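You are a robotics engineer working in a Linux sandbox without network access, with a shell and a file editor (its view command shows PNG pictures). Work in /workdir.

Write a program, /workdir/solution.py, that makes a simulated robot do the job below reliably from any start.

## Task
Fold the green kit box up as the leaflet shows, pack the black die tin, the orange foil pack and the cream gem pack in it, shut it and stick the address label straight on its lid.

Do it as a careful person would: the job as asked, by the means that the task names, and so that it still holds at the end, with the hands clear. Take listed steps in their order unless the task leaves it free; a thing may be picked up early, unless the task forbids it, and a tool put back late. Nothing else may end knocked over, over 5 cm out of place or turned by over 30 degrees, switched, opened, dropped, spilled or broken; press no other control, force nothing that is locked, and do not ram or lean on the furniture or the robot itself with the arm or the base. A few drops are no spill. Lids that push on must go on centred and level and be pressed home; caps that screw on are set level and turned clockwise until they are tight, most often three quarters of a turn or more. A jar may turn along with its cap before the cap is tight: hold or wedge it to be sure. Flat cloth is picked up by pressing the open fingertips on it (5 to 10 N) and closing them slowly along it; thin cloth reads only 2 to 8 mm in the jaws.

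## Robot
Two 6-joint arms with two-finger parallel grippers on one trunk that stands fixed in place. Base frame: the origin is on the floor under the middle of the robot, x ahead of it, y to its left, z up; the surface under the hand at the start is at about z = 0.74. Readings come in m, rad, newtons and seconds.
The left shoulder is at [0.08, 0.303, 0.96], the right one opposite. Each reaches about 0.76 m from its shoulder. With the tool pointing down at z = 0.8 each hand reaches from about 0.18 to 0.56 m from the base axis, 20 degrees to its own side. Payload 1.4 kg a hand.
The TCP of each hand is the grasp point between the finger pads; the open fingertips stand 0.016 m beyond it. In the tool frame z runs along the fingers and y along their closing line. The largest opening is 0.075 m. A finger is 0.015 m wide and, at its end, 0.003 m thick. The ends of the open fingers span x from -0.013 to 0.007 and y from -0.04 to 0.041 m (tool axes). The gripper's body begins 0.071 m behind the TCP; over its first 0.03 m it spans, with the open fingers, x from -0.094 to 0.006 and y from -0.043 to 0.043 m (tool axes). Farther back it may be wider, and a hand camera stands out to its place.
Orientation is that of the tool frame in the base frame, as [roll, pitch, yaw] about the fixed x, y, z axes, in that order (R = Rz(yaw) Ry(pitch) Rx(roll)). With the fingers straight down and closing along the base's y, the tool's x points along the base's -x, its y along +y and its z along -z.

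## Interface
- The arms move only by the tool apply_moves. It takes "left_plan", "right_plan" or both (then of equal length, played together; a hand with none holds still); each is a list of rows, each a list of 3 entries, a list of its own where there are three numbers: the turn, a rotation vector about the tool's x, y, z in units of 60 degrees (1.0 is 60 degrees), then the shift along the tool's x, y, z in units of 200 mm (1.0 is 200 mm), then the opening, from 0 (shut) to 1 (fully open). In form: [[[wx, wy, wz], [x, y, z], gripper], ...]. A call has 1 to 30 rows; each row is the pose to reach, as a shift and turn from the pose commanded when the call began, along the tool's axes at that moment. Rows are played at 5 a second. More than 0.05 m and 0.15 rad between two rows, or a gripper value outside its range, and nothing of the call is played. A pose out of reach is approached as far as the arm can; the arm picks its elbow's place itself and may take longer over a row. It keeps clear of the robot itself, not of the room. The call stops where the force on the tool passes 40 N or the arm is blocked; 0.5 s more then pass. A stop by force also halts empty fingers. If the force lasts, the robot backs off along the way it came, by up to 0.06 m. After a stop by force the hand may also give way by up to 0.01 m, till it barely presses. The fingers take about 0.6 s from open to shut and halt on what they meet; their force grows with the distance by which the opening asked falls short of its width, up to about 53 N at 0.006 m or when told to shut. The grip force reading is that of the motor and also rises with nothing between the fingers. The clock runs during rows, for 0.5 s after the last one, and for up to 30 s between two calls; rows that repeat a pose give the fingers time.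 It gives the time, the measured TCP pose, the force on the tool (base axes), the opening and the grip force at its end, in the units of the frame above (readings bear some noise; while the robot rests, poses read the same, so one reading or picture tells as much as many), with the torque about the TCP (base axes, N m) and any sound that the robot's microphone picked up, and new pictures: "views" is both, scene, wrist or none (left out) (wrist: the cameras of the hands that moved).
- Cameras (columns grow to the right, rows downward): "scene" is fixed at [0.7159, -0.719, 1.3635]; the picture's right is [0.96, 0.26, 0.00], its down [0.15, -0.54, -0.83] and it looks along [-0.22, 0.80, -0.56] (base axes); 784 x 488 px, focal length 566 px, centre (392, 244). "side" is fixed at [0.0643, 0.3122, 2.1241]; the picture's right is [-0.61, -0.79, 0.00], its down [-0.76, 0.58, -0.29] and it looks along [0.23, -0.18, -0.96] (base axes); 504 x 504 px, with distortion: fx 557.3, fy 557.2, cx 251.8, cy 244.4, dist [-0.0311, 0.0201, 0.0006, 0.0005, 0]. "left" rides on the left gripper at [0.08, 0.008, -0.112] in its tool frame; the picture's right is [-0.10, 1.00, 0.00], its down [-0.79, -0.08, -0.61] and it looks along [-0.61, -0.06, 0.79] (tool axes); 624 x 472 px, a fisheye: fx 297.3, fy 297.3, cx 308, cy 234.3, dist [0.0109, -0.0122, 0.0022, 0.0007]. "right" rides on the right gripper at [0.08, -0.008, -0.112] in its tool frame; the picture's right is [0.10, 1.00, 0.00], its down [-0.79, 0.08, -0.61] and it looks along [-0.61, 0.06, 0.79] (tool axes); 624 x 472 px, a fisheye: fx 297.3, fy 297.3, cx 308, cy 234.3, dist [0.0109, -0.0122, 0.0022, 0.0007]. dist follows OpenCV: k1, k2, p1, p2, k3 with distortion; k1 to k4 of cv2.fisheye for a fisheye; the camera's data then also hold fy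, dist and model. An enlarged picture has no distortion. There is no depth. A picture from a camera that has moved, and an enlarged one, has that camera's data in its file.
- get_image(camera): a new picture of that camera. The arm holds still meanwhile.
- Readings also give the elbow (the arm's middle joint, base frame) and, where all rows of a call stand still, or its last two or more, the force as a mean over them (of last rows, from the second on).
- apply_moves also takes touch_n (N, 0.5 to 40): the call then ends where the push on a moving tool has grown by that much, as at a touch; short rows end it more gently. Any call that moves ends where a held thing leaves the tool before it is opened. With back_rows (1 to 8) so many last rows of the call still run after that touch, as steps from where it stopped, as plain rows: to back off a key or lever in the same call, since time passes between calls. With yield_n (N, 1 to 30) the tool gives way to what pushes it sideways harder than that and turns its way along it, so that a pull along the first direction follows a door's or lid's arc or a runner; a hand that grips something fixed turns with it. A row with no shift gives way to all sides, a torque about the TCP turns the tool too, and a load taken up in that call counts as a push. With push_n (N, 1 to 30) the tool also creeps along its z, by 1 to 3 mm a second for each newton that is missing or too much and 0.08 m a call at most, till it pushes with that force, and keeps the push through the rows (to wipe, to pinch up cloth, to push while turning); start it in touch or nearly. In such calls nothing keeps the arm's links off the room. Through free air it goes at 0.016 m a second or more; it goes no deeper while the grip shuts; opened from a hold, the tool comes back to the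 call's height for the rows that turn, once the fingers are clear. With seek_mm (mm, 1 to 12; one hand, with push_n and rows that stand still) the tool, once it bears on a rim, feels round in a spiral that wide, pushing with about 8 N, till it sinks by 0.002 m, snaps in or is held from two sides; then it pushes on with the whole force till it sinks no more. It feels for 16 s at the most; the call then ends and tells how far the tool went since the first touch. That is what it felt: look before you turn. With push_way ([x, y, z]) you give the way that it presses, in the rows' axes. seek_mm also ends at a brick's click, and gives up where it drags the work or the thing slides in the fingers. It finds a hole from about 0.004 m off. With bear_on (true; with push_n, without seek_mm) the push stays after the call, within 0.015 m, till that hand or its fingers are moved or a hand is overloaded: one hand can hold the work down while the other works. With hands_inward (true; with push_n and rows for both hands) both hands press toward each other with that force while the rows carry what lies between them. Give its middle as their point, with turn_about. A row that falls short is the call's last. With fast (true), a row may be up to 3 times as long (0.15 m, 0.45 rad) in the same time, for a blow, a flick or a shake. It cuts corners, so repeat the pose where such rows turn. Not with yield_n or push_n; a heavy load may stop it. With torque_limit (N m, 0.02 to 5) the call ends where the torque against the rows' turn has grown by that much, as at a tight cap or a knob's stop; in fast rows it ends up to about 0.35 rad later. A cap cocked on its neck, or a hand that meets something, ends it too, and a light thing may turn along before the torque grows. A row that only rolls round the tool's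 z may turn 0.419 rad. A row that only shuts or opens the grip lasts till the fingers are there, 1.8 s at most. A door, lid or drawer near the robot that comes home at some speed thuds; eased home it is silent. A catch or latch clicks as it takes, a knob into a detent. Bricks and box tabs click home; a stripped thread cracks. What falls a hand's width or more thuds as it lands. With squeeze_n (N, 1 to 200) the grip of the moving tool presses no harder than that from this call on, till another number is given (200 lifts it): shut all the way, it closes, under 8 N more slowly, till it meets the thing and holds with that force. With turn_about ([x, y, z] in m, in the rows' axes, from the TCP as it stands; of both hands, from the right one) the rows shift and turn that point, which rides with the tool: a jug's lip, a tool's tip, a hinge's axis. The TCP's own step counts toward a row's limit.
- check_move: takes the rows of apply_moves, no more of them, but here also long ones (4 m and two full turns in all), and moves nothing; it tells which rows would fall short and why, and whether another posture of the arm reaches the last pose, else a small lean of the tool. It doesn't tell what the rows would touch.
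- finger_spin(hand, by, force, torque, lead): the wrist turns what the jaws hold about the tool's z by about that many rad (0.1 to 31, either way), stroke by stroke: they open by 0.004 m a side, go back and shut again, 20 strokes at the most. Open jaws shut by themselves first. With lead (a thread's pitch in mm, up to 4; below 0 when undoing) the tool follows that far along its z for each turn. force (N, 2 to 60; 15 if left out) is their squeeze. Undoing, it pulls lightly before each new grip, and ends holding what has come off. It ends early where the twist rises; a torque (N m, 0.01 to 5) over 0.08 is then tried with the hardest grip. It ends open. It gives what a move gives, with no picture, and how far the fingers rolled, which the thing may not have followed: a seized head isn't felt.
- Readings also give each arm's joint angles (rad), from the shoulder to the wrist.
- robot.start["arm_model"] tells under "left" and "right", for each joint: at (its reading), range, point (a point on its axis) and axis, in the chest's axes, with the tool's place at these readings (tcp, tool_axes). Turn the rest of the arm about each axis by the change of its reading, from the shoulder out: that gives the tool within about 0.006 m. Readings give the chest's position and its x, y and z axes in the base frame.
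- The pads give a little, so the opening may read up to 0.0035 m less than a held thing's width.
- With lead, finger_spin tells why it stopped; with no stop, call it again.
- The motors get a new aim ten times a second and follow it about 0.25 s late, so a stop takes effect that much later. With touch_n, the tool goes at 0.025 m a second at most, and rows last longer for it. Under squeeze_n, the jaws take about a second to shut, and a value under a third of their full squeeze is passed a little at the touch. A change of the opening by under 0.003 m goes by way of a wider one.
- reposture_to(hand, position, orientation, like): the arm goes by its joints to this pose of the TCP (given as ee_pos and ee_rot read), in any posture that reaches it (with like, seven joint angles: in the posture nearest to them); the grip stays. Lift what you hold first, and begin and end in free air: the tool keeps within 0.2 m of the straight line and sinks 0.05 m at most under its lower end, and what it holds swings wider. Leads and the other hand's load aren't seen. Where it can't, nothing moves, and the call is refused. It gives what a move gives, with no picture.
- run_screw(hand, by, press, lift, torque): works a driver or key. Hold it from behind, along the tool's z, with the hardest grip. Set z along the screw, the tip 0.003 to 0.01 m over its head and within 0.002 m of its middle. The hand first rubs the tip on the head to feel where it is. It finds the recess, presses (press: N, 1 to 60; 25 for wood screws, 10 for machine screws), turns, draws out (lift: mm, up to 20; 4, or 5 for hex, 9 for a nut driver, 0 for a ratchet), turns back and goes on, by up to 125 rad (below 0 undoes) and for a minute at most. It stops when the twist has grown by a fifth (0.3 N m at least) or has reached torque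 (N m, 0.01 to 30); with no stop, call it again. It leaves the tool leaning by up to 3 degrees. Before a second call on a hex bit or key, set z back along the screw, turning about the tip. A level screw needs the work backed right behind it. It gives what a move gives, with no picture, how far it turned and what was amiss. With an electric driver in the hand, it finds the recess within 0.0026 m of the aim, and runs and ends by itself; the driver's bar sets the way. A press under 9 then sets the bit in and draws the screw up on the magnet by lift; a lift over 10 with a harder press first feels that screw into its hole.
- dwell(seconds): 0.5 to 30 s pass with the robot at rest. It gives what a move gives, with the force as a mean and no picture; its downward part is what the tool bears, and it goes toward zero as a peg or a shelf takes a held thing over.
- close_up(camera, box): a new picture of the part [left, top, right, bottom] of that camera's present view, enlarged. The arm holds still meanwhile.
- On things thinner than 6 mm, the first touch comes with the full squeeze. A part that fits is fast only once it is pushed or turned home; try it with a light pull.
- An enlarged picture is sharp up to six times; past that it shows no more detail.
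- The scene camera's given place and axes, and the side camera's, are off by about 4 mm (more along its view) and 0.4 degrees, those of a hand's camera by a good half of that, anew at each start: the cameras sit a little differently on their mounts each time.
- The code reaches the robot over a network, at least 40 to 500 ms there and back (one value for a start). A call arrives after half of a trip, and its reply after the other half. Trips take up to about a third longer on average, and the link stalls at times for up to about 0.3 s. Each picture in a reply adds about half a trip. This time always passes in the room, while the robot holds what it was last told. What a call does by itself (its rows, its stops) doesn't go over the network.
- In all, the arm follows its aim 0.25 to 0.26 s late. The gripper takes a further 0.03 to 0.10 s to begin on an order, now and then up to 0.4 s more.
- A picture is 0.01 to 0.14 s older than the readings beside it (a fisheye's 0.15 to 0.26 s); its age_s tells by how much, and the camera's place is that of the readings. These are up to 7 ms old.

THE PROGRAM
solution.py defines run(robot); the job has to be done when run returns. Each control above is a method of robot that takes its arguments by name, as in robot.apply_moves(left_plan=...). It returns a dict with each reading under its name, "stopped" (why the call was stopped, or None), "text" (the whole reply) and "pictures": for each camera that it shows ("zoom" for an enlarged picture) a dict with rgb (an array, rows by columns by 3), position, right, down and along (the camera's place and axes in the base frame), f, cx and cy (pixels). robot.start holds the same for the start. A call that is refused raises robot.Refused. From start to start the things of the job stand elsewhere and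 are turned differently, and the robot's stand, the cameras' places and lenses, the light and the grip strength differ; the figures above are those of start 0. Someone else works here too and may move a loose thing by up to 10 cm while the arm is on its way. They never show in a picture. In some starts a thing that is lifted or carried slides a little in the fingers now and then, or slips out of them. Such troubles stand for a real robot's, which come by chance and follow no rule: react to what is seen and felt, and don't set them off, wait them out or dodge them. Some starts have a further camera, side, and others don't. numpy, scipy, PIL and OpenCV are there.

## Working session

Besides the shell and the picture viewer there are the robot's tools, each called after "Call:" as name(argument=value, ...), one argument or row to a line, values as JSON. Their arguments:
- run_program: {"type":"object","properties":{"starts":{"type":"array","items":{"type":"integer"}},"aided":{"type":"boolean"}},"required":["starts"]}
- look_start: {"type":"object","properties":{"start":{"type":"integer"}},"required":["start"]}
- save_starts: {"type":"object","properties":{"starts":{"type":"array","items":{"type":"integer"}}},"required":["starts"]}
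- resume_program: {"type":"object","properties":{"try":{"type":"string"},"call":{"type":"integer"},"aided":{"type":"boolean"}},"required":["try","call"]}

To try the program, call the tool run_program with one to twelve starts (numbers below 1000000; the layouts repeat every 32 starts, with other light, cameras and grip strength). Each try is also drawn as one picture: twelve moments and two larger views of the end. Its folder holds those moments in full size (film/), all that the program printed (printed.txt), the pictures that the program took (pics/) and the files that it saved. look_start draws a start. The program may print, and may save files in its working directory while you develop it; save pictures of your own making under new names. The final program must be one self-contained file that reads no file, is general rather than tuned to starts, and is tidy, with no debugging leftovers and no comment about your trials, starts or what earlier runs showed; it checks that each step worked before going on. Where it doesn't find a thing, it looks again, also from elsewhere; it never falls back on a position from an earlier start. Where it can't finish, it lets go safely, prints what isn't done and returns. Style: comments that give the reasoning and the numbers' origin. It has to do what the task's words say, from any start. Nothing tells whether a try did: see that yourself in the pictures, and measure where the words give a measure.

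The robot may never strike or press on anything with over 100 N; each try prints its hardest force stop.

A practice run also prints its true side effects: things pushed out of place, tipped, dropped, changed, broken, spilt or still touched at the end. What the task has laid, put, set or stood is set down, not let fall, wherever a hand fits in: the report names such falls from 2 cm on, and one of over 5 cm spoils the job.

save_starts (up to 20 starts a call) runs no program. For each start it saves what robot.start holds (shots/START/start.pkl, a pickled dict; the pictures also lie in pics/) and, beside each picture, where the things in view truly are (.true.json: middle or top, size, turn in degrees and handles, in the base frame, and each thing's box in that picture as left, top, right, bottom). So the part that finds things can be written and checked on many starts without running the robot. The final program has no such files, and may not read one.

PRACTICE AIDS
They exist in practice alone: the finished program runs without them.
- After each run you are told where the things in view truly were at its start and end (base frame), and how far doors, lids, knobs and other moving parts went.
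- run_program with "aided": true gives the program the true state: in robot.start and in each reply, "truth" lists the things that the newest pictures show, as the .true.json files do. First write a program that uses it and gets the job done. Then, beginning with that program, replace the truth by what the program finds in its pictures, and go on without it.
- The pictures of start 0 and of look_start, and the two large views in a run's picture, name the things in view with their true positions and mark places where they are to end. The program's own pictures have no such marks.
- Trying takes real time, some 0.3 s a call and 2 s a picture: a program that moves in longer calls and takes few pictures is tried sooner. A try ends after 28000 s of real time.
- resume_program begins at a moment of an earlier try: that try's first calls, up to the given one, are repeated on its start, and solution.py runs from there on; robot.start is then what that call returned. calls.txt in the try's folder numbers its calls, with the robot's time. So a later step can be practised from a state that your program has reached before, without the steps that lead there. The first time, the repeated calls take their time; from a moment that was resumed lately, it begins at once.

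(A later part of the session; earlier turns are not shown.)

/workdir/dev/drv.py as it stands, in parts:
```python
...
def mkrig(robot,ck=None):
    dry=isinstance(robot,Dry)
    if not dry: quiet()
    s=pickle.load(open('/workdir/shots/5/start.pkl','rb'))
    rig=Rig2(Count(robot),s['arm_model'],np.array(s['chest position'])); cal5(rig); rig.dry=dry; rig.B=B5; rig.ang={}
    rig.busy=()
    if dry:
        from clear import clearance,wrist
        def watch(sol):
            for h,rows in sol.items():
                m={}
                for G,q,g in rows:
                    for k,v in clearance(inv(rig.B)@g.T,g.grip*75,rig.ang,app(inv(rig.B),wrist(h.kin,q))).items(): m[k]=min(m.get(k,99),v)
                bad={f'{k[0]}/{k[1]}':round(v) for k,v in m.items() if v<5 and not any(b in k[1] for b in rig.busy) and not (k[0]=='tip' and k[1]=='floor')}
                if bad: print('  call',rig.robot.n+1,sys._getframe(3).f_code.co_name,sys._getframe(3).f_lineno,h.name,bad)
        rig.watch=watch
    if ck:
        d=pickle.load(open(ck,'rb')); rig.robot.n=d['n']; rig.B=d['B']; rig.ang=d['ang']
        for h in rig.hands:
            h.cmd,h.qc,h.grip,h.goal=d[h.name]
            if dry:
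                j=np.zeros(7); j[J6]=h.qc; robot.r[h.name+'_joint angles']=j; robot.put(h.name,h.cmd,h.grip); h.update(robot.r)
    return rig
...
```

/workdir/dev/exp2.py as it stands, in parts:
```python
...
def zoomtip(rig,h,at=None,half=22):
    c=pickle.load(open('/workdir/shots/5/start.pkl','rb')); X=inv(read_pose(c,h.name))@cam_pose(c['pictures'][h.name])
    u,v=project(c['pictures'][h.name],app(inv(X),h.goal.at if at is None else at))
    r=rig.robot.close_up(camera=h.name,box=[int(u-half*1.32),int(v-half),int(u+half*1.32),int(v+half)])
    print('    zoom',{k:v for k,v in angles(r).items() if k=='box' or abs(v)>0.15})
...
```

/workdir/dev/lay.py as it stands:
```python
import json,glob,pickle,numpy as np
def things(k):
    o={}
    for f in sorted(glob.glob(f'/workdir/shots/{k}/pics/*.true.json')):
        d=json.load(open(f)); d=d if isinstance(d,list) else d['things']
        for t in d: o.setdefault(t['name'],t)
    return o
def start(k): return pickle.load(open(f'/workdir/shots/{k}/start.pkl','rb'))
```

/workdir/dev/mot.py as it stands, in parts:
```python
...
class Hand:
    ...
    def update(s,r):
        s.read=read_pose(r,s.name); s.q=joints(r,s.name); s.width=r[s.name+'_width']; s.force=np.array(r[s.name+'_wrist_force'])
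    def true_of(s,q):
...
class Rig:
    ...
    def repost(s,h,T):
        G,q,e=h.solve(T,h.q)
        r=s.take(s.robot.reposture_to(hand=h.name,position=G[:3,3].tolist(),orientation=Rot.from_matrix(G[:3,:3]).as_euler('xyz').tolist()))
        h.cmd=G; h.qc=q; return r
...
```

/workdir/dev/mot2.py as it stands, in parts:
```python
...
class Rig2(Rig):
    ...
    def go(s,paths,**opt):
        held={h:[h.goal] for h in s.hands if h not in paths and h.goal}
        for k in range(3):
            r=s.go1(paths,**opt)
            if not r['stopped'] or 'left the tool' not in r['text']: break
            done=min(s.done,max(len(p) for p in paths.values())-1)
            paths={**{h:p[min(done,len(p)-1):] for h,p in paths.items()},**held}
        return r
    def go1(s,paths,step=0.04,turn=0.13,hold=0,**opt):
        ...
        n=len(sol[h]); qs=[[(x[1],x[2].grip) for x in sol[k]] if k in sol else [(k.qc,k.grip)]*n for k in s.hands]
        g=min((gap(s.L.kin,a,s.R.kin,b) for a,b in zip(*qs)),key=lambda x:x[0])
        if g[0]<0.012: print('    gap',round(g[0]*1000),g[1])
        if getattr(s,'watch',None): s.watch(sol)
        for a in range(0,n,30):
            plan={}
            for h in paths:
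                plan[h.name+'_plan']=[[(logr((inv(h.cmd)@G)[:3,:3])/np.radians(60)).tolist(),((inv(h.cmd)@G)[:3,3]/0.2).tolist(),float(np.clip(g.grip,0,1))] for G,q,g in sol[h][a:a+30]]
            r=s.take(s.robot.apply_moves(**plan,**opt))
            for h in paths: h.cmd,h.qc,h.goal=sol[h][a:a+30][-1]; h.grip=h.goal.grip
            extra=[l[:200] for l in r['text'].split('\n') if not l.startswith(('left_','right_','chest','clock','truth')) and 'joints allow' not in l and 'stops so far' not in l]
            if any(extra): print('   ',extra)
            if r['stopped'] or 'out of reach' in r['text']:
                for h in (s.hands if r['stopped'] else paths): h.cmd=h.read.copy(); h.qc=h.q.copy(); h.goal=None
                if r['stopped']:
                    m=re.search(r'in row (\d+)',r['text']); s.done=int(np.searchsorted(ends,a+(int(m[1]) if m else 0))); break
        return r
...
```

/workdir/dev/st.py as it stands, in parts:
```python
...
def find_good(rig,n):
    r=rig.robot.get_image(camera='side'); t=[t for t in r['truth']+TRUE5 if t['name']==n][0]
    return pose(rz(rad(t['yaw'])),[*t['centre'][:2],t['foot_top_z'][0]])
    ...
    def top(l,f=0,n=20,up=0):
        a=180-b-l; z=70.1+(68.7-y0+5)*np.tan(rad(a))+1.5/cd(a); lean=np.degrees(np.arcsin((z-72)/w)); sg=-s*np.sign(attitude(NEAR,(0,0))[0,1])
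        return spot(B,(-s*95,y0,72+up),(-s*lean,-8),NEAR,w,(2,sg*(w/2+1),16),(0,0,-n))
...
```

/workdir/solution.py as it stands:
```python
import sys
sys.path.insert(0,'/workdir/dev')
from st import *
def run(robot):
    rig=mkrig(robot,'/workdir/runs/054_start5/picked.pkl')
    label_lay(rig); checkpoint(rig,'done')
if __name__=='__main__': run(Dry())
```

View /tmp/a.png

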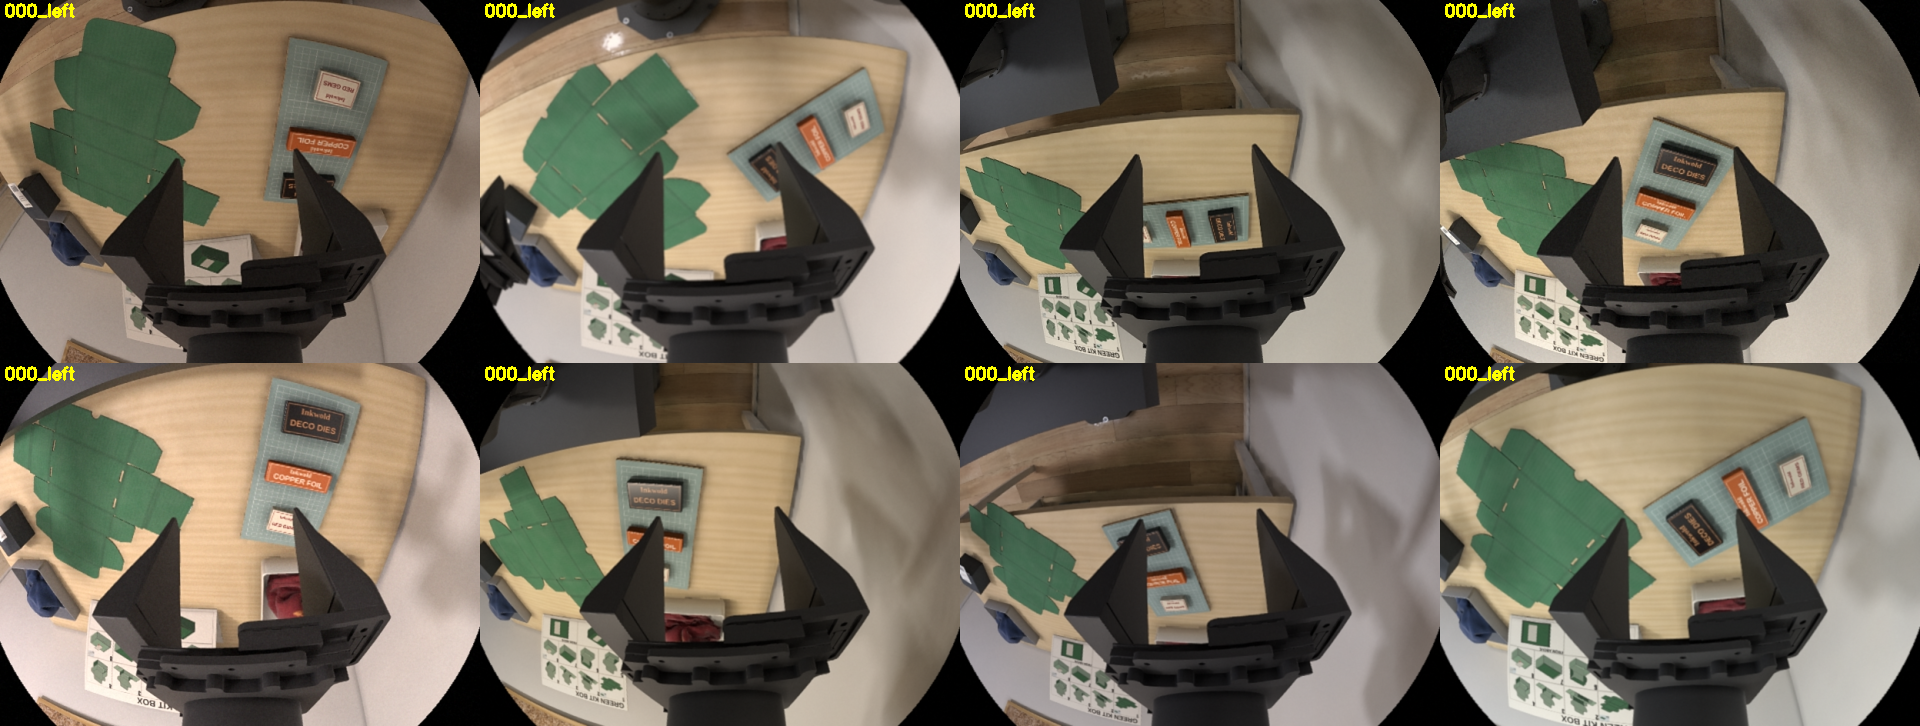

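```bash
cd /workdir; ls runs/039_start5; for r in 033 035 036 037 038 039; do echo "== $r"; ls runs/${r}_start5/*.py >/dev/null 2>&1 && sed -n '4,14p' runs/${r}_start5/*.py | cut -c1-330; done; for r in 033 035 038 039; do echo "== $r"; grep -v "^  snap" runs/${r}_start5/log.txt | sed "s/'box': (\[\([^]]*\), 0.74.\], /B(\1 /; s/'//g; s/right /R/g; s/left /L/g; s/  */ /g" | grep -v "ang {}" | grep "ang\|heard\|==\|stop\|gap" | cut -c1-170; done
```

```text
calls.txt
film
film.png
log.txt
pics
printed.txt
rolled2.pkl
solution.py
tray.pkl
== 033
def run(robot):
    rig=mkrig(robot,'/workdir/runs/031_start5/placed.pkl')
    prise_all(rig); checkpoint(rig,'prised')
    front_wall(rig); checkpoint(rig,'front')
    if rig.dry: rig.ang['front wall']=82
    front_ear(rig,-1); front_ear(rig,1); checkpoint(rig,'fears')
    back_ears(rig); checkpoint(rig,'ears')
    raise_back(rig,rig.L); checkpoint(rig,'raised'); view(rig)
    roll(rig,rig.R); checkpoint(rig,'rolled')
if __name__=='__main__': run(Dry())
== 035
def run(robot):
    rig=mkrig(robot,'/workdir/runs/033_start5/raised.pkl')
    roll(rig,rig.R); checkpoint(rig,'rolled')
    unpinch(rig,rig.R,30,60); look(rig); view(rig)
if __name__=='__main__': run(Dry())
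== 036
def run(robot):
    rig=mkrig(robot,'/workdir/runs/035_start5/rolled.pkl')
    unpinch(rig,rig.R,30,60); look(rig); seat(rig,rig.R); checkpoint(rig,'seated')
    unpinch(rig,rig.L,22,60); look(rig); rig.go({h:[rise(rig,h),aside(rig,h)] for h in rig.hands}); look(rig); view(rig); view(rig,'side')
    print(rig.r.keys())
if __name__=='__main__': run(Dry())
== 037
def run(robot):
    rig=mkrig(robot,'/workdir/runs/036_start5/seated.pkl')
    unpinch(rig,rig.L,22,60); clear(rig)
    hold_front(rig,rig.R)
    roll(rig,rig.L,y=-16); unpinch(rig,rig.L,30,60); seat(rig,rig.L,forces=(12,18))
    unpinch(rig,rig.R); clear(rig); seat(rig,rig.R,forces=(18,)); clear(rig); checkpoint(rig,'tray'); view(rig)
    print(rig.ang)
if __name__=='__main__': run(Dry())
== 038
def run(robot):
    rig=mkrig(robot,'/workdir/runs/035_start5/rolled.pkl')
    unpinch(rig,rig.R,30,60); square_front(rig,rig.R); seat(rig,rig.R); rig.go({rig.R:[aside(rig,rig.R)]}); look(rig)
    unpinch(rig,rig.L,22,60); clear(rig); checkpoint(rig,'seated')
    hold_front(rig,rig.R)
    roll(rig,rig.L,y=-16); unpinch(rig,rig.L,30,60); seat(rig,rig.L)
    unpinch(rig,rig.R); clear(rig); checkpoint(rig,'tray'); view(rig)
    print(rig.ang)
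if __name__=='__main__': run(Dry())
== 039
def run(robot):
    rig=mkrig(robot,'/workdir/runs/038_start5/seated.pkl')
    hold_front(rig,rig.R)
    roll(rig,rig.L,y=-16); checkpoint(rig,'rolled2'); squeeze(rig,rig.L,-16); unpinch(rig,rig.L,30,60); seat(rig,rig.L)
    unpinch(rig,rig.R); clear(rig); checkpoint(rig,'tray'); view(rig)
    print(rig.ang)
if __name__=='__main__': run(Dry())
== 033
 ang {B(0.38, 0.001 -91.0, 0), Rinner wall: 12.9}
 ang {B(0.38, -0.001 -91.0, 0), Linner wall: 14.5}
 ang {B(0.381, 0.002 -91.0, 0), Lback ear: 12.4, Rback ear: 11.8}
== checkpoint prised call 37 t 84.2
 ang {B(0.379, 0.002 -91.0, 0), front wall: 14.4}
 ang {B(0.382, 0.003 -92.0, 0), front wall: 141.1, Lfront ear: -12.6, Rfront ear: -12.6}
 ang {B(0.382, 0.002 -92.0, 0), front wall: 83.0, Lfront ear: -0.6, Rfront ear: -0.6}
== checkpoint front call 58 t 141.3
 ang {B(0.386, 0.001 -93.0, 0), Lfront ear: 164.1}
 ang {B(0.385, 0.001 -93.0, 0), Lfront ear: 87.5}
 ang {B(0.388, 0.002 -92.0, 0), Rfront ear: 160.3}
 ang {B(0.388, 0.002 -93.0, 0), Rfront ear: 85.4}
== checkpoint fears call 78 t 188.8
 ang {B(0.388, 0.003 -93.0, 0), Rback ear: 79.9}
 ang {B(0.388, 0.002 -93.0, 0), Lback ear: 80.8}
== checkpoint ears call 94 t 226.0
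 ang {B(0.387, 0.002 -93.0, 0), Rback ear: 89.9, back wall: 42.5}
 ang {B(0.387, 0.002 -93.0, 0), Lback ear: 90.0, back wall: 87.8}
 ang {B(0.387, 0.002 -93.0, 0)}
== checkpoint raised call 106 t 245.9
 ang {B(0.386, 0.003 -93.0, 0), Rinner wall: 27.2, Rwall top: 12.1, Rfront ear: 89.0, Router wall: 87.1}
 ang {B(0.386, 0.003 -94.0, 0), Rinner wall: 78.9, Rfront ear: 83.3, Rback ear: 82.7, Router wall: 35.9, Rwall top: 33.8}
 ang {B(0.386, 0.003 -94.0, 0), Rfront ear: 89.0, Rinner wall: 102.9, Router wall: 24.0, Rback ear: 89.0, Rwall top: 36.7}
 ang {B(0.386, 0.003 -94.0, 0), Rinner wall: 127.3, Router wall: 20.7, Rwall top: 35.5}
 ang {B(0.387, 0.003 -93.0, 0), Rinner wall: 131.5, Rwall top: 26.7}
== checkpoint rolled call 120 t 264.4
== 035
 ang {B(0.387, 0.002 -93.0, 0), Rinner wall: 32.1, Rwall top: 11.4, Router wall: 24.3}
 ang {B(0.387, 0.003 -93.0, 0), Rinner wall: 23.6, Rwall top: 8.2, Router wall: 89.1, Rfront ear: 89.4}
 ang {B(0.385, 0.003 -94.0, 0), Rwall top: 12.7, Rinner wall: 29.2, Router wall: 90.4}
 ang {B(0.385, 0.003 -94.0, 0), Rwall top: 38.9, Rinner wall: 35.7}
 ang {B(0.385, 0.003 -94.0, 0), Rwall top: 81.3, Router wall: 87.9, Rinner wall: 45.7}
 ang {B(0.385, 0.003 -94.0, 0), Rinner wall: 40.9}
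 ang {B(0.386, 0.004 -94.0, 0), Rinner wall: 68.0, Rwall top: 89.7}
 ang {B(0.386, 0.004 -94.0, 0), Rinner wall: 104.1, Rwall top: 76.2}
== checkpoint rolled call 125 t 269.3
 ang {B(0.386, 0.004 -94.0, 0)}
== 038
 ang {B(0.391, 0.001 -91.0, 0), Lback ear: 88.6, Rinner wall: 102.1, front wall: 89.9}
 ang {B(0.391, 0.001 -91.0, 0)}
 gap 12 [7, 4]
 [heard: click, click]
 ang {B(0.391, 0.001 -91.0, 0), Rwall top: 82.3, Rinner wall: 97.1}
 ang {B(0.391, 0.001 -91.0, 0), Rwall top: 90.4, Rinner wall: 89.0}
 ang {B(0.391, 0.001 -91.0, 0)}
 ang {B(0.391, 0.001 -91.0, 0)}
 ang {B(0.391, 0.001 -91.0, 0), Lback ear: 81.1}
== checkpoint seated call 143 t 298.3
 ang {B(0.393, 0.002 -91.0, 0), back wall: 84.3}
 ang {B(0.393, 0.002 -91.0, 0), Linner wall: 31.5, Lwall top: 10.0, Louter wall: 24.9}
 ang {B(0.393, 0.002 -91.0, 0), Linner wall: 25.1, Lwall top: 6.7, Louter wall: 88.4, Lfront ear: 89.5, Lback ear: 89.3}
 ang {B(0.393, 0.002 -91.0, 0), Lwall top: 13.8, Linner wall: 35.2, Louter wall: 90.4}
 ang {B(0.393, 0.002 -91.0, 0), Lwall top: 43.3, Linner wall: 38.1}
 ang {B(0.393, 0.002 -91.0, 0), Lwall top: 84.1, Louter wall: 87.4, Linner wall: 45.4}
 ang {B(0.393, 0.002 -91.0, 0), Lwall top: 86.7, Linner wall: 37.6}
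 ang {B(0.393, 0.002 -91.0, 0), Linner wall: 66.8, Louter wall: 90.2, Lwall top: 91.4}
 ang {B(0.394, 0.002 -91.0, 0), Linner wall: 110.1, Lwall top: 69.9}
 gap 0 [4, 4]
 gap 1 [4, 4]
 ang {B(0.394, 0.002 -91.0, 0)}
 gap 1 [4, 4]
 ang {B(0.394, 0.002 -91.0, 0)}
 gap 9 [4, 4]
 ang {B(0.394, 0.002 -91.0, 0)}
 gap 7 [4, 4]
 ang {B(0.394, 0.002 -91.0, 0)}
== checkpoint tray call 177 t 350.4
== 039
 ang {B(0.393, 0.002 -91.0, 0), back wall: 84.3}
 ang {B(0.393, 0.002 -91.0, 0), Linner wall: 67.1, Lfront ear: 89.5, Louter wall: 89.4, Lwall top: 91.0, Lback ear: 89.7}
== checkpoint rolled2 call 157 t 323.9
 ang {B(0.393, 0.001 -91.0, 0), Linner wall: 96.8, Lwall top: 73.9}
 [heard: click, click]
 ang {B(0.393, 0.001 -91.0, 0), Linner wall: 99.7, Lwall top: 80.6}
 gap 0 [4, 4]
 gap 1 [4, 4]
 ang {B(0.393, 0.001 -91.0, 0)}
 gap 1 [4, 4]
 ang {B(0.393, 0.001 -91.0, 0), Lwall top: 89.9, Linner wall: 89.5}
 gap 9 [4, 4]
 ang {B(0.393, 0.001 -91.0, 0)}
 gap 7 [4, 4]
 ang {B(0.391, 0.001 -91.0, 0)}
== checkpoint tray call 172 t 347.0
```

```bash
mkdir -p /workdir/src; cd /workdir
cat > src/1_geo.py <<'E'
"""Fold the green kit box, pack its three goods, shut it and label its lid.

Lengths are in mm, angles in degrees and forces in N. The world is the robot's base frame
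with z counted from the table top. The box's own frame has its origin in the middle of its
floor, x along its length and y toward its lid; the box is worked with its lid away from the
robot, so that its x points to the robot's right.

The arms are soft and their readings are some degrees off, so the program first measures both
arms against the flat blank. From then on a model of the box, a tree of panels and creases, is
fitted to the pictures after every step: it says where the box has drifted and whether the
step took.
"""
import re

import cv2
import numpy as np

TABLE = 740.0  # height of the table top in the base frame
X, Y, Z = np.eye(3)


class Unfinished(Exception):
    """A step cannot be done; the text says which."""


class Blocked(Unfinished):
    """A move was stopped by force, or a pose is out of reach."""


class Dropped(Unfinished):
    """What a hand carried has left its fingers."""


# ---------------------------------------------------------------------------- geometry

def sin(angle):
    return np.sin(np.radians(angle))


def cos(angle):
    return np.cos(np.radians(angle))


def atan(y, x):
    return np.degrees(np.arctan2(y, x))


def wrap(angle):
    return (angle + 180) % 360 - 180


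def norm(v):
    return np.linalg.norm(v, axis=-1)


def unit(v):
    v = np.asarray(v, float)
    return v / np.maximum(norm(v), 1e-9)[..., None]


def rotation(vector):
    return cv2.Rodrigues(np.radians(np.asarray(vector, float)))[0]


def rotation_vector(matrix):
    return np.degrees(cv2.Rodrigues(np.ascontiguousarray(matrix[:3, :3]))[0].ravel())


def pose(matrix=np.eye(3), place=(0, 0, 0)):
    result = np.eye(4)
    result[:3, :3], result[:3, 3] = matrix, place
    return result


def flat_pose(x, y, yaw, z=0):
    return pose(rotation(Z * yaw), (x, y, z))


def yaw_of(frame):
    return atan(frame[1, 0], frame[0, 0])


def inverse(frame):
    return pose(frame[:3, :3].T, -frame[:3, :3].T @ frame[:3, 3])


def carry(frame, points):
    return np.asarray(points, float) @ frame[:3, :3].T + frame[:3, 3]


def twist(step, about=np.zeros(3)):
    """The motion that turns by step[:3] about a point and shifts by step[3:]."""
    turn = rotation(step[:3])
    return pose(turn, about - turn @ about + step[3:])


def difference(a, b):
    """The turn and the shift from pose a to pose b, in the axes of a."""
    step = inverse(a) @ b
    return np.r_[rotation_vector(step), step[:3, 3]]


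def grid(xs, ys, z=0):
    """Points of a level plane, as a picture with x down its rows and y along them."""
    x, y = np.meshgrid(xs, ys, indexing='ij')
    return np.stack([x, y, np.full(x.shape, z)], -1).astype(float)


E
cat > src/2_arm.py <<'E'
# ---------------------------------------------------------------------------- the arms

# The links as robot.start["arm_model"] gives them, with the upper arm upright, the forearm
# level and the fingers down: the step from each joint to the next, and the next one's axis.
LINKS = [((0, 0, 0), Z), ((20, 0, 220), Y), ((0, 0, 264), Y),
         ((245, 0, 60), Y), ((0, 0, -74), X), ((0, 0, 0), Z)]
WRIST = np.array([-44, 0, -166.3])  # where the last two axes meet, in the tool frame
FLANGE = inverse(pose(np.diag([-1., 1, -1]), WRIST))
# The joints' ranges from that posture, less 2 degrees so that no row ends at a stop.
LOWEST = np.array([-140, -86, -86, -176, -86, -116])
HIGHEST = np.array([140, 116, 83, -4, 86, 116])
# N mm a degree, measured by pressing on the table. The wrist is the soft part: a fingertip
# gives way sideways by 3.5 mm a newton.
STIFFNESS = np.radians([370, 370, 370, 19, 16, 12]) * 1000
TIP = (0, 0, 16)  # the end of the shut fingers, in the tool frame
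JAWS = 75  # the largest opening

# Balls that cover a hand, as x, y, z and radius in the tool frame. They tell what the robot
# hides in a picture. A finger's y counts from its pad.
FINGER_BALLS = np.array([(0, 1, 10, 9), (-7, 3, -3, 15), (-14, 6, -19, 22),
                         (-12, 12, -46, 24), (-42, 12, -44, 22), (-72, 12, -58, 22)], float)
BODY_BALLS = np.array([(-16, 26, -80, 27), (-16, -26, -80, 27), (-70, 26, -80, 30),
                       (-70, -26, -80, 30), (-44, 0, -120, 42), (-44, 0, -170, 48),
                       (20, 0, -128, 17), (52, 0, -128, 17), (94, 0, -126, 32)], float)

# What separates an arm's readings from the truth, and how large each part may be expected to
# be: the joints' zeros, their sag per N m, their play, the turn and shift of the arm's foot
# and those of its camera's mount (the last from the task's "good half" of 0.4 deg and 4 mm).
ZEROS, SAG, PLAY, FOOT, MOUNT = (slice(i, i + 6) for i in range(0, 30, 6))
ERROR_SIZES = np.repeat([2, 2, 0.3, 0.3, 0.3, 0.3, 0.4, 4, 0.2, 2], 3)


class Goal:
    """A true tool pose with an opening, and the force that a point of the tool is to exert."""

    def __init__(self, tool, width=None, force=(0, 0, 0), point=TIP):
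        self.tool, self.width = tool, width
        self.force, self.point = np.array(force, float), np.array(point, float)

    def but(self, **changes):
        return Goal(**{**vars(self), **changes})

    def shifted(self, shift):
        return self.but(tool=pose(place=shift) @ self.tool)

    def backed(self, distance):
        return self.shifted(-self.tool[:3, 2] * distance)

    def toward(self, other, part):
        step = difference(self.tool, other.tool) * part
        share = part if self.force.any() and other.force.any() else float(other.force.any())
        return Goal(self.tool @ twist(step), self.width + (other.width - self.width) * part,
                    self.force + (other.force - self.force) * part,
                    self.point + (other.point - self.point) * share)


class Arm:
    """One arm: its kinematics, its errors, its last readings and what it was last told."""

    def __init__(self, name, reply):
        self.name = name
        self.side = 1 if name == 'right' else -1  # its side along the box's x
        self.foot = np.array([60, -300 * self.side, 0.])
        self.errors = np.zeros(len(ERROR_SIZES))
        self.read(reply)
        self.settle()

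    def read(self, reply):
        roll, pitch, yaw = np.degrees(reply[self.name + '_ee_rot'])
        self.reading = pose(rotation(Z * yaw) @ rotation(Y * pitch) @ rotation(X * roll),
                            np.array(reply[self.name + '_ee_pos']) * 1000 - Z * TABLE)
        self.width = reply[self.name + '_width'] * 1000
        self.force = np.array(reply[self.name + '_wrist_force'])

    def settle(self):
        """At the start and after a stop the robot's command is about where the tool stands."""
        width = self.goal.width if hasattr(self, 'goal') else min(self.width, JAWS)
        self.command, self.goal, self.synced = self.reading, Goal(self.tool, width), False

    @property
    def tool(self):
        return self.truth(self.reading)

    def chain(self, joints):
        """The tool's pose, and each joint's place and axis."""
        turn, place, places, axes = np.eye(3), self.foot, [], []
        for (step, axis), angle in zip(LINKS, joints):
            place = place + turn @ step
            places.append(place)
            axes.append(turn @ axis)
            turn = turn @ rotation(axis * angle)
        return pose(turn, place) @ FLANGE, np.array(places), np.array(axes)

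    def joints(self, tool):
        """The joint angles for a tool pose, and by how much it is out of reach (0 if not)."""
        wrist = carry(tool, WRIST) - self.foot
        swing = atan(wrist[1], wrist[0])
        fingers = rotation(-Z * swing) @ tool[:3, 2]
        pitch, yaw = atan(-fingers[0], -fingers[2]), np.degrees(np.arcsin(fingers[1].clip(-1, 1)))
        (out, _, up), (_, _, upper), (ahead, _, crank), (_, _, drop) = (s for s, _ in LINKS[1:5])
        x = np.hypot(*wrist[:2]) - out - drop * sin(pitch)
        z = wrist[2] - up - drop * cos(pitch)
        fore = np.hypot(ahead, crank)
        span = (x * x + z * z - upper ** 2 - fore ** 2) / (2 * upper * fore)
        bend = np.degrees(np.arccos(np.clip(span, -1, 1)))
        shoulder = atan(x, z) - atan(fore * sin(bend), upper + fore * cos(bend))
        elbow = bend - atan(ahead, crank)
        hand = rotation(Z * swing) @ rotation(Y * pitch) @ rotation(X * yaw)
        roll = yaw_of(hand.T @ tool[:3, :3] @ FLANGE[:3, :3].T)
        joints = np.array([swing, shoulder, elbow, pitch - shoulder - elbow, yaw, roll])
        excess = np.maximum(0, np.maximum(LOWEST - joints, joints - HIGHEST)).sum()
        return joints, excess + 100 * max(0, span - 0.98)

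    def posture(self, reading):
        """The joint angles at a reading, and the torques of the arm's own weight in N m."""
        joints = self.joints(reading)[0]
        tool, places, axes = self.chain(joints)
        # Rough masses of a light arm, each with the last joint that carries it. The fitted
        # sag takes up their scale.
        masses = [((places[1] + places[2]) / 2, 0.6, 1), (places[2], 0.6, 1),
                  ((places[2] + places[3]) / 2, 0.5, 2), (places[3], 0.45, 2),
                  (places[4], 0.8, 3), (carry(tool, (-30, 0, -90)), 0.6, 5)]
        torques = np.zeros(6)
        for place, mass, last in masses:
            lever = place - places
            turning = axes[:, 1] * lever[:, 0] - axes[:, 0] * lever[:, 1]
            torques[:last + 1] += 0.00981 * mass * turning[:last + 1]
        return joints, torques

    def bent(self, posture, errors):
        """The true tool pose in a posture."""
        joints, torques = posture
        joints = (joints + errors[ZEROS] + errors[SAG] * torques
                  + errors[PLAY] * np.tanh(torques / 0.1))
        return twist(errors[FOOT], self.foot + Z * 180) @ self.chain(joints)[0]

    def truth(self, reading):
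        return self.bent(self.posture(reading), self.errors)

    def reading_for(self, tool):
        """What the arm reads when its tool truly has this pose."""
        reading = tool
        for _ in range(3):
            posture = self.posture(reading)
            reading = tool @ inverse(self.bent(posture, self.errors)) @ self.chain(posture[0])[0]
        return reading

    def reaches(self, *goals):
        return all(self.joints(self.reading_for(g.tool))[1] == 0 for g in goals)

    def command_for(self, goal):
        """The pose to command for a goal: corrected, within reach, and set off by its force."""
        reading = self.reading_for(goal.tool)
        point = carry(reading, goal.point)
        joints, excess = self.joints(reading)
        # At the edge of its reach the tool leans about its working point, by 25 degrees at most.
        across = rotation(Z * joints[0]) @ Y
        for _ in range(25):
            if excess == 0:
                break
            leans = [twist(np.r_[way * axis, 0, 0, 0], point) @ reading
                     for axis in (across, Z) for way in (1, -1)]
            reading = min(leans, key=lambda lean: self.joints(lean)[1])
            joints, excess = self.joints(reading)
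        if excess:
            raise Blocked(f'the {self.name} arm does not reach {point.round()}')
        # The joints are springs: a force comes from commanding each one past its place.
        _, places, axes = self.chain(joints)
        torques = (axes * np.cross(point - places, goal.force)).sum(1)
        return self.chain(np.clip(joints + torques / STIFFNESS, LOWEST - 1, HIGHEST + 1))[0]

    def balls(self):
        """Centres and radii of balls that cover the arm as it stands."""
        finger = FINGER_BALLS + (0, self.width / 2, 0, 0)
        hand = np.vstack([finger, finger * (1, -1, 1, 1), BODY_BALLS])
        _, places, axes = self.chain(self.joints(self.reading)[0])
        links = [places[i] + (places[i + 1] - places[i]) * part
                 for i in (1, 2) for part in np.linspace(0, 1, 6)]
        links = np.array(links + [places[4] + axes[4] * 66])  # and the wrist's motor
        return (np.vstack([carry(self.tool, hand[:, :3]), links]),
                np.r_[hand[:, 3], np.full(len(links), 55)])


class Rig:
    """Both arms, moved together through goals in true poses."""

    def __init__(self, robot):
        self.robot = robot
        self.left, self.right = Arm('left', robot.start), Arm('right', robot.start)
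        self.arms = (self.left, self.right)
        self.scene_error = np.eye(4)
        self.clicks = 0

    def other(self, arm):
        return self.left if arm is self.right else self.right

    def call(self, control, **arguments):
        reply = getattr(self.robot, control)(**arguments)
        for arm in self.arms:
            arm.read(reply)
        heard = re.search(r'heard:(.*)', reply['text'])
        self.clicks += heard[1].count('click') if heard else 0
        return reply

    def wait(self, seconds):
        self.call('dwell', seconds=seconds)

    def rows(self, paths, step):
        """Cut paths into rows that the robot takes: for each its leg, goals and commands."""
        goals = {arm: arm.goal for arm in paths}
        rows = [(0, goals, {arm: arm.command for arm in paths})]
        for leg in range(max(map(len, paths.values()))):
            ends = {arm: path[min(leg, len(path) - 1)] for arm, path in paths.items()}
            ends = {arm: end if end.width is not None else end.but(width=goals[arm].width)
                    for arm, end in ends.items()}
            gaps = [difference(goals[arm].tool, ends[arm].tool) for arm in paths]
            count = max(max(norm(gap[3:]) / step, norm(gap[:3]) / 7.5) for gap in gaps)
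            parts = list(np.linspace(0, 1, max(1, int(np.ceil(count - 1e-6))) + 1)[1:])
            done = 0
            while parts:
                between = {arm: goals[arm].toward(ends[arm], parts[0]) for arm in paths}
                commands = {arm: arm.command_for(between[arm]) for arm in paths}
                gaps = [difference(rows[-1][2][arm], commands[arm]) for arm in paths]
                # A row may span 50 mm and 8.6 degrees; a change of force counts toward that.
                if all(norm(gap[3:]) < 49 and norm(gap[:3]) < 8.5 for gap in gaps):
                    rows.append((leg, between, commands))
                    done = parts.pop(0)
                elif parts[0] - done > 1e-3:
                    parts.insert(0, (done + parts[0]) / 2)
                else:
                    raise Blocked('a path leaves the reach of its arm')
            goals = ends
        return rows[1:]

    def play(self, rows, options):
        """Play rows; if the robot stops, give the reason and the leg that it was on."""
        for first in range(0, len(rows), 30):
            batch, plans = rows[first:first + 30], {}
            for _, goals, commands in batch:
                for arm, command in commands.items():
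                    step = difference(arm.command, command)
                    plans.setdefault(arm.name + '_plan', []).append(
                        [(step[:3] / 60).tolist(), (step[3:] / 200).tolist(),
                         float(np.clip(goals[arm].width / JAWS, 0, 1))])
            reply = self.call('apply_moves', **plans, **options)
            row = re.search(r'in row (\d+)', reply['text']) if reply['stopped'] else None
            leg, goals, commands = batch[min(int(row[1]), len(batch)) - 1 if row else -1]
            for arm in commands:
                arm.goal, arm.command = goals[arm], commands[arm]
            if reply['stopped'] or 'out of reach' in reply['text']:
                for arm in self.arms if reply['stopped'] else commands:
                    arm.settle()
                return reply['stopped'] or 'out of reach', leg
        return None, None

    def go(self, paths, step=40, rest=0, carrying=False, **options):
        """Move arms along their lists of goals, by step mm a row, then rest for some rows."""
        holding = {arm: [arm.goal] for arm in self.arms if arm not in paths}
        for _ in range(4):
            rows = self.rows(paths, step)
            stop, leg = self.play(rows + rows[-1:] * rest, options)
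            if stop is None:
                return
            if 'left the tool' not in stop:
                break
            if carrying:
                raise Dropped(stop)
            # Card that slides out of the jaws also ends a call. Go on from there, and renew
            # the push of the other hand, which any stop takes away.
            paths = {**{arm: path[min(leg, len(path) - 1):] for arm, path in paths.items()},
                     **holding}
        raise Blocked(stop)

    def sync(self, arm):
        """In free air, command a pose outright, since rows only count from the last command."""
        if arm.synced:
            return
        matrix, place = arm.command[:3, :3], (arm.command[:3, 3] + Z * TABLE) / 1000
        angles = [atan(matrix[2, 1], matrix[2, 2]), -np.degrees(np.arcsin(matrix[2, 0])),
                  yaw_of(matrix)]
        try:
            reply = self.call('reposture_to', hand=arm.name, position=place.tolist(),
                              orientation=np.radians(angles).tolist())
        except self.robot.Refused:
            return
        arm.synced = not reply['stopped']

    def view(self, camera):
        picture = self.call('get_image', camera=camera)['pictures'][camera]
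        return View(picture, self, {arm.name: arm for arm in self.arms}.get(camera))


E
cat > mk.sh <<'E'
#!/bin/bash
cd /workdir; cat src/[0-9]*.py > prog.py
E
chmod +x mk.sh; ./mk.sh; cat > /tmp/t.py <<'E'
import sys; sys.path[:0]=['/workdir','/workdir/dev']
from prog import *
import lay,time
np.set_printoptions(precision=2,suppress=True)
for k in (0,3,7):
    s=lay.start(k)
    for n in ('left','right'):
        a=Arm(n,s); q,e=a.joints(a.reading); print(q,e,np.degrees(s[n+'_joint angles']),difference(a.chain(q)[0],a.reading), a.posture(a.reading)[1])
t=time.time()
for i in range(100): a.command_for(a.goal)
print((time.time()-t)*10,'ms')
E
python /tmp/t.py; grep -h "stop\|reach" runs/0[2-5]*/log.txt | cut -c1-220 | sed 's/[0-9.]\+/N/g' | sort | uniq -c | sort -rn | head
```

```text
[  7.34  12.39   6.1  -18.59  -0.05  -7.6 ] 0.0 [-7.28 12.38  0.   96.09 71.39 89.9  -7.68] [ 0.  0.  0. -0.  0. -0.] [ 0.    6.91  5.1  -0.08 -0.01 -0.  ]
[-17.33   6.37  14.15 -20.14  -0.51  17.13] 0.0 [-17.42   6.42   0.   104.22  69.79  90.53 -17.07] [0. 0. 0. 0. 0. 0.] [ 0.    6.01  5.07 -0.09  0.03 -0.  ]
[-12.06   8.16  11.39 -19.75  -0.4   11.97] 0.0 [ 12.09   8.19   0.   101.3   70.3   89.73  11.92] [ 0.  0.  0.  0. -0.  0.] [ 0.    6.29  5.09 -0.08  0.02 -0.  ]
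[ 44.25  17.8   -9.72  -8.27  -0.05 -44.04] 0.0 [44.29 17.7   0.   80.39 81.7  90.13 44.12] [ 0.  0.  0.  0. -0. -0.] [ 0.    7.69  5.12 -0.05 -0.06  0.  ]
[ 54.68   2.18  17.57 -20.22   0.48 -54.37] 0.0 [-54.6    2.18   0.   107.6   69.79  90.53 -54.37] [ 0.  0.  0.  0. -0.  0.] [ 0.    5.45  5.13 -0.04 -0.07  0.  ]
[ 50.16  29.23 -17.07 -12.38   0.33 -49.84] 0.0 [50.19 29.22  0.   72.99 77.52 89.73 49.79] [ 0.  0.  0. -0. -0. -0.] [ 0.    9.26  5.15 -0.05 -0.07  0.  ]
1.4168500900268555 ms
     39     ["left hand out of reach, approached as far as the arm can: row N (row N: the arm would meet the robot's body; short by N m and N rad)"]
     19     ["right hand out of reach, approached as far as the arm can: row N (row N: the arm would meet the robot's body; short by N m and N rad)"]
      7     ['stopped in row N (right hand): the force on the tool passed its limit at N N (the readings are from after the stop); the commanded pose is now the measured one']
      2 right cannot reach [ N -N  N] N [ N  N  N  N  N  -N]
      2     ['stopped in row N (left hand): the force on the tool passed its limit at N N (the readings are from after the stop); the commanded pose is now the measured one']
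      1 right cannot reach [ N -N  N] N [N N N N N N ]
      1 dict_keys(['stopped', 'text', 'left hand would fall short', 'truth', 'pictures']) left hand would fall short: row N (row N: the arm would meet the robot's body; short by N m and N rad; no clear posture reaches th
      1 dict_keys(['stopped', 'text', 'clock', 'left_ee_pos', 'left_ee_rot', 'left_wrist_force', 'left_ft_torque', 'left_width', 'left_grip_force', 'left_joint angles', 'left_elbow', 'right_ee_pos', 'right_ee_rot', 'right_wrist_
      1     ['stopped in row N (left hand): the held thing left the tool; the commanded pose is now the measured one']
```

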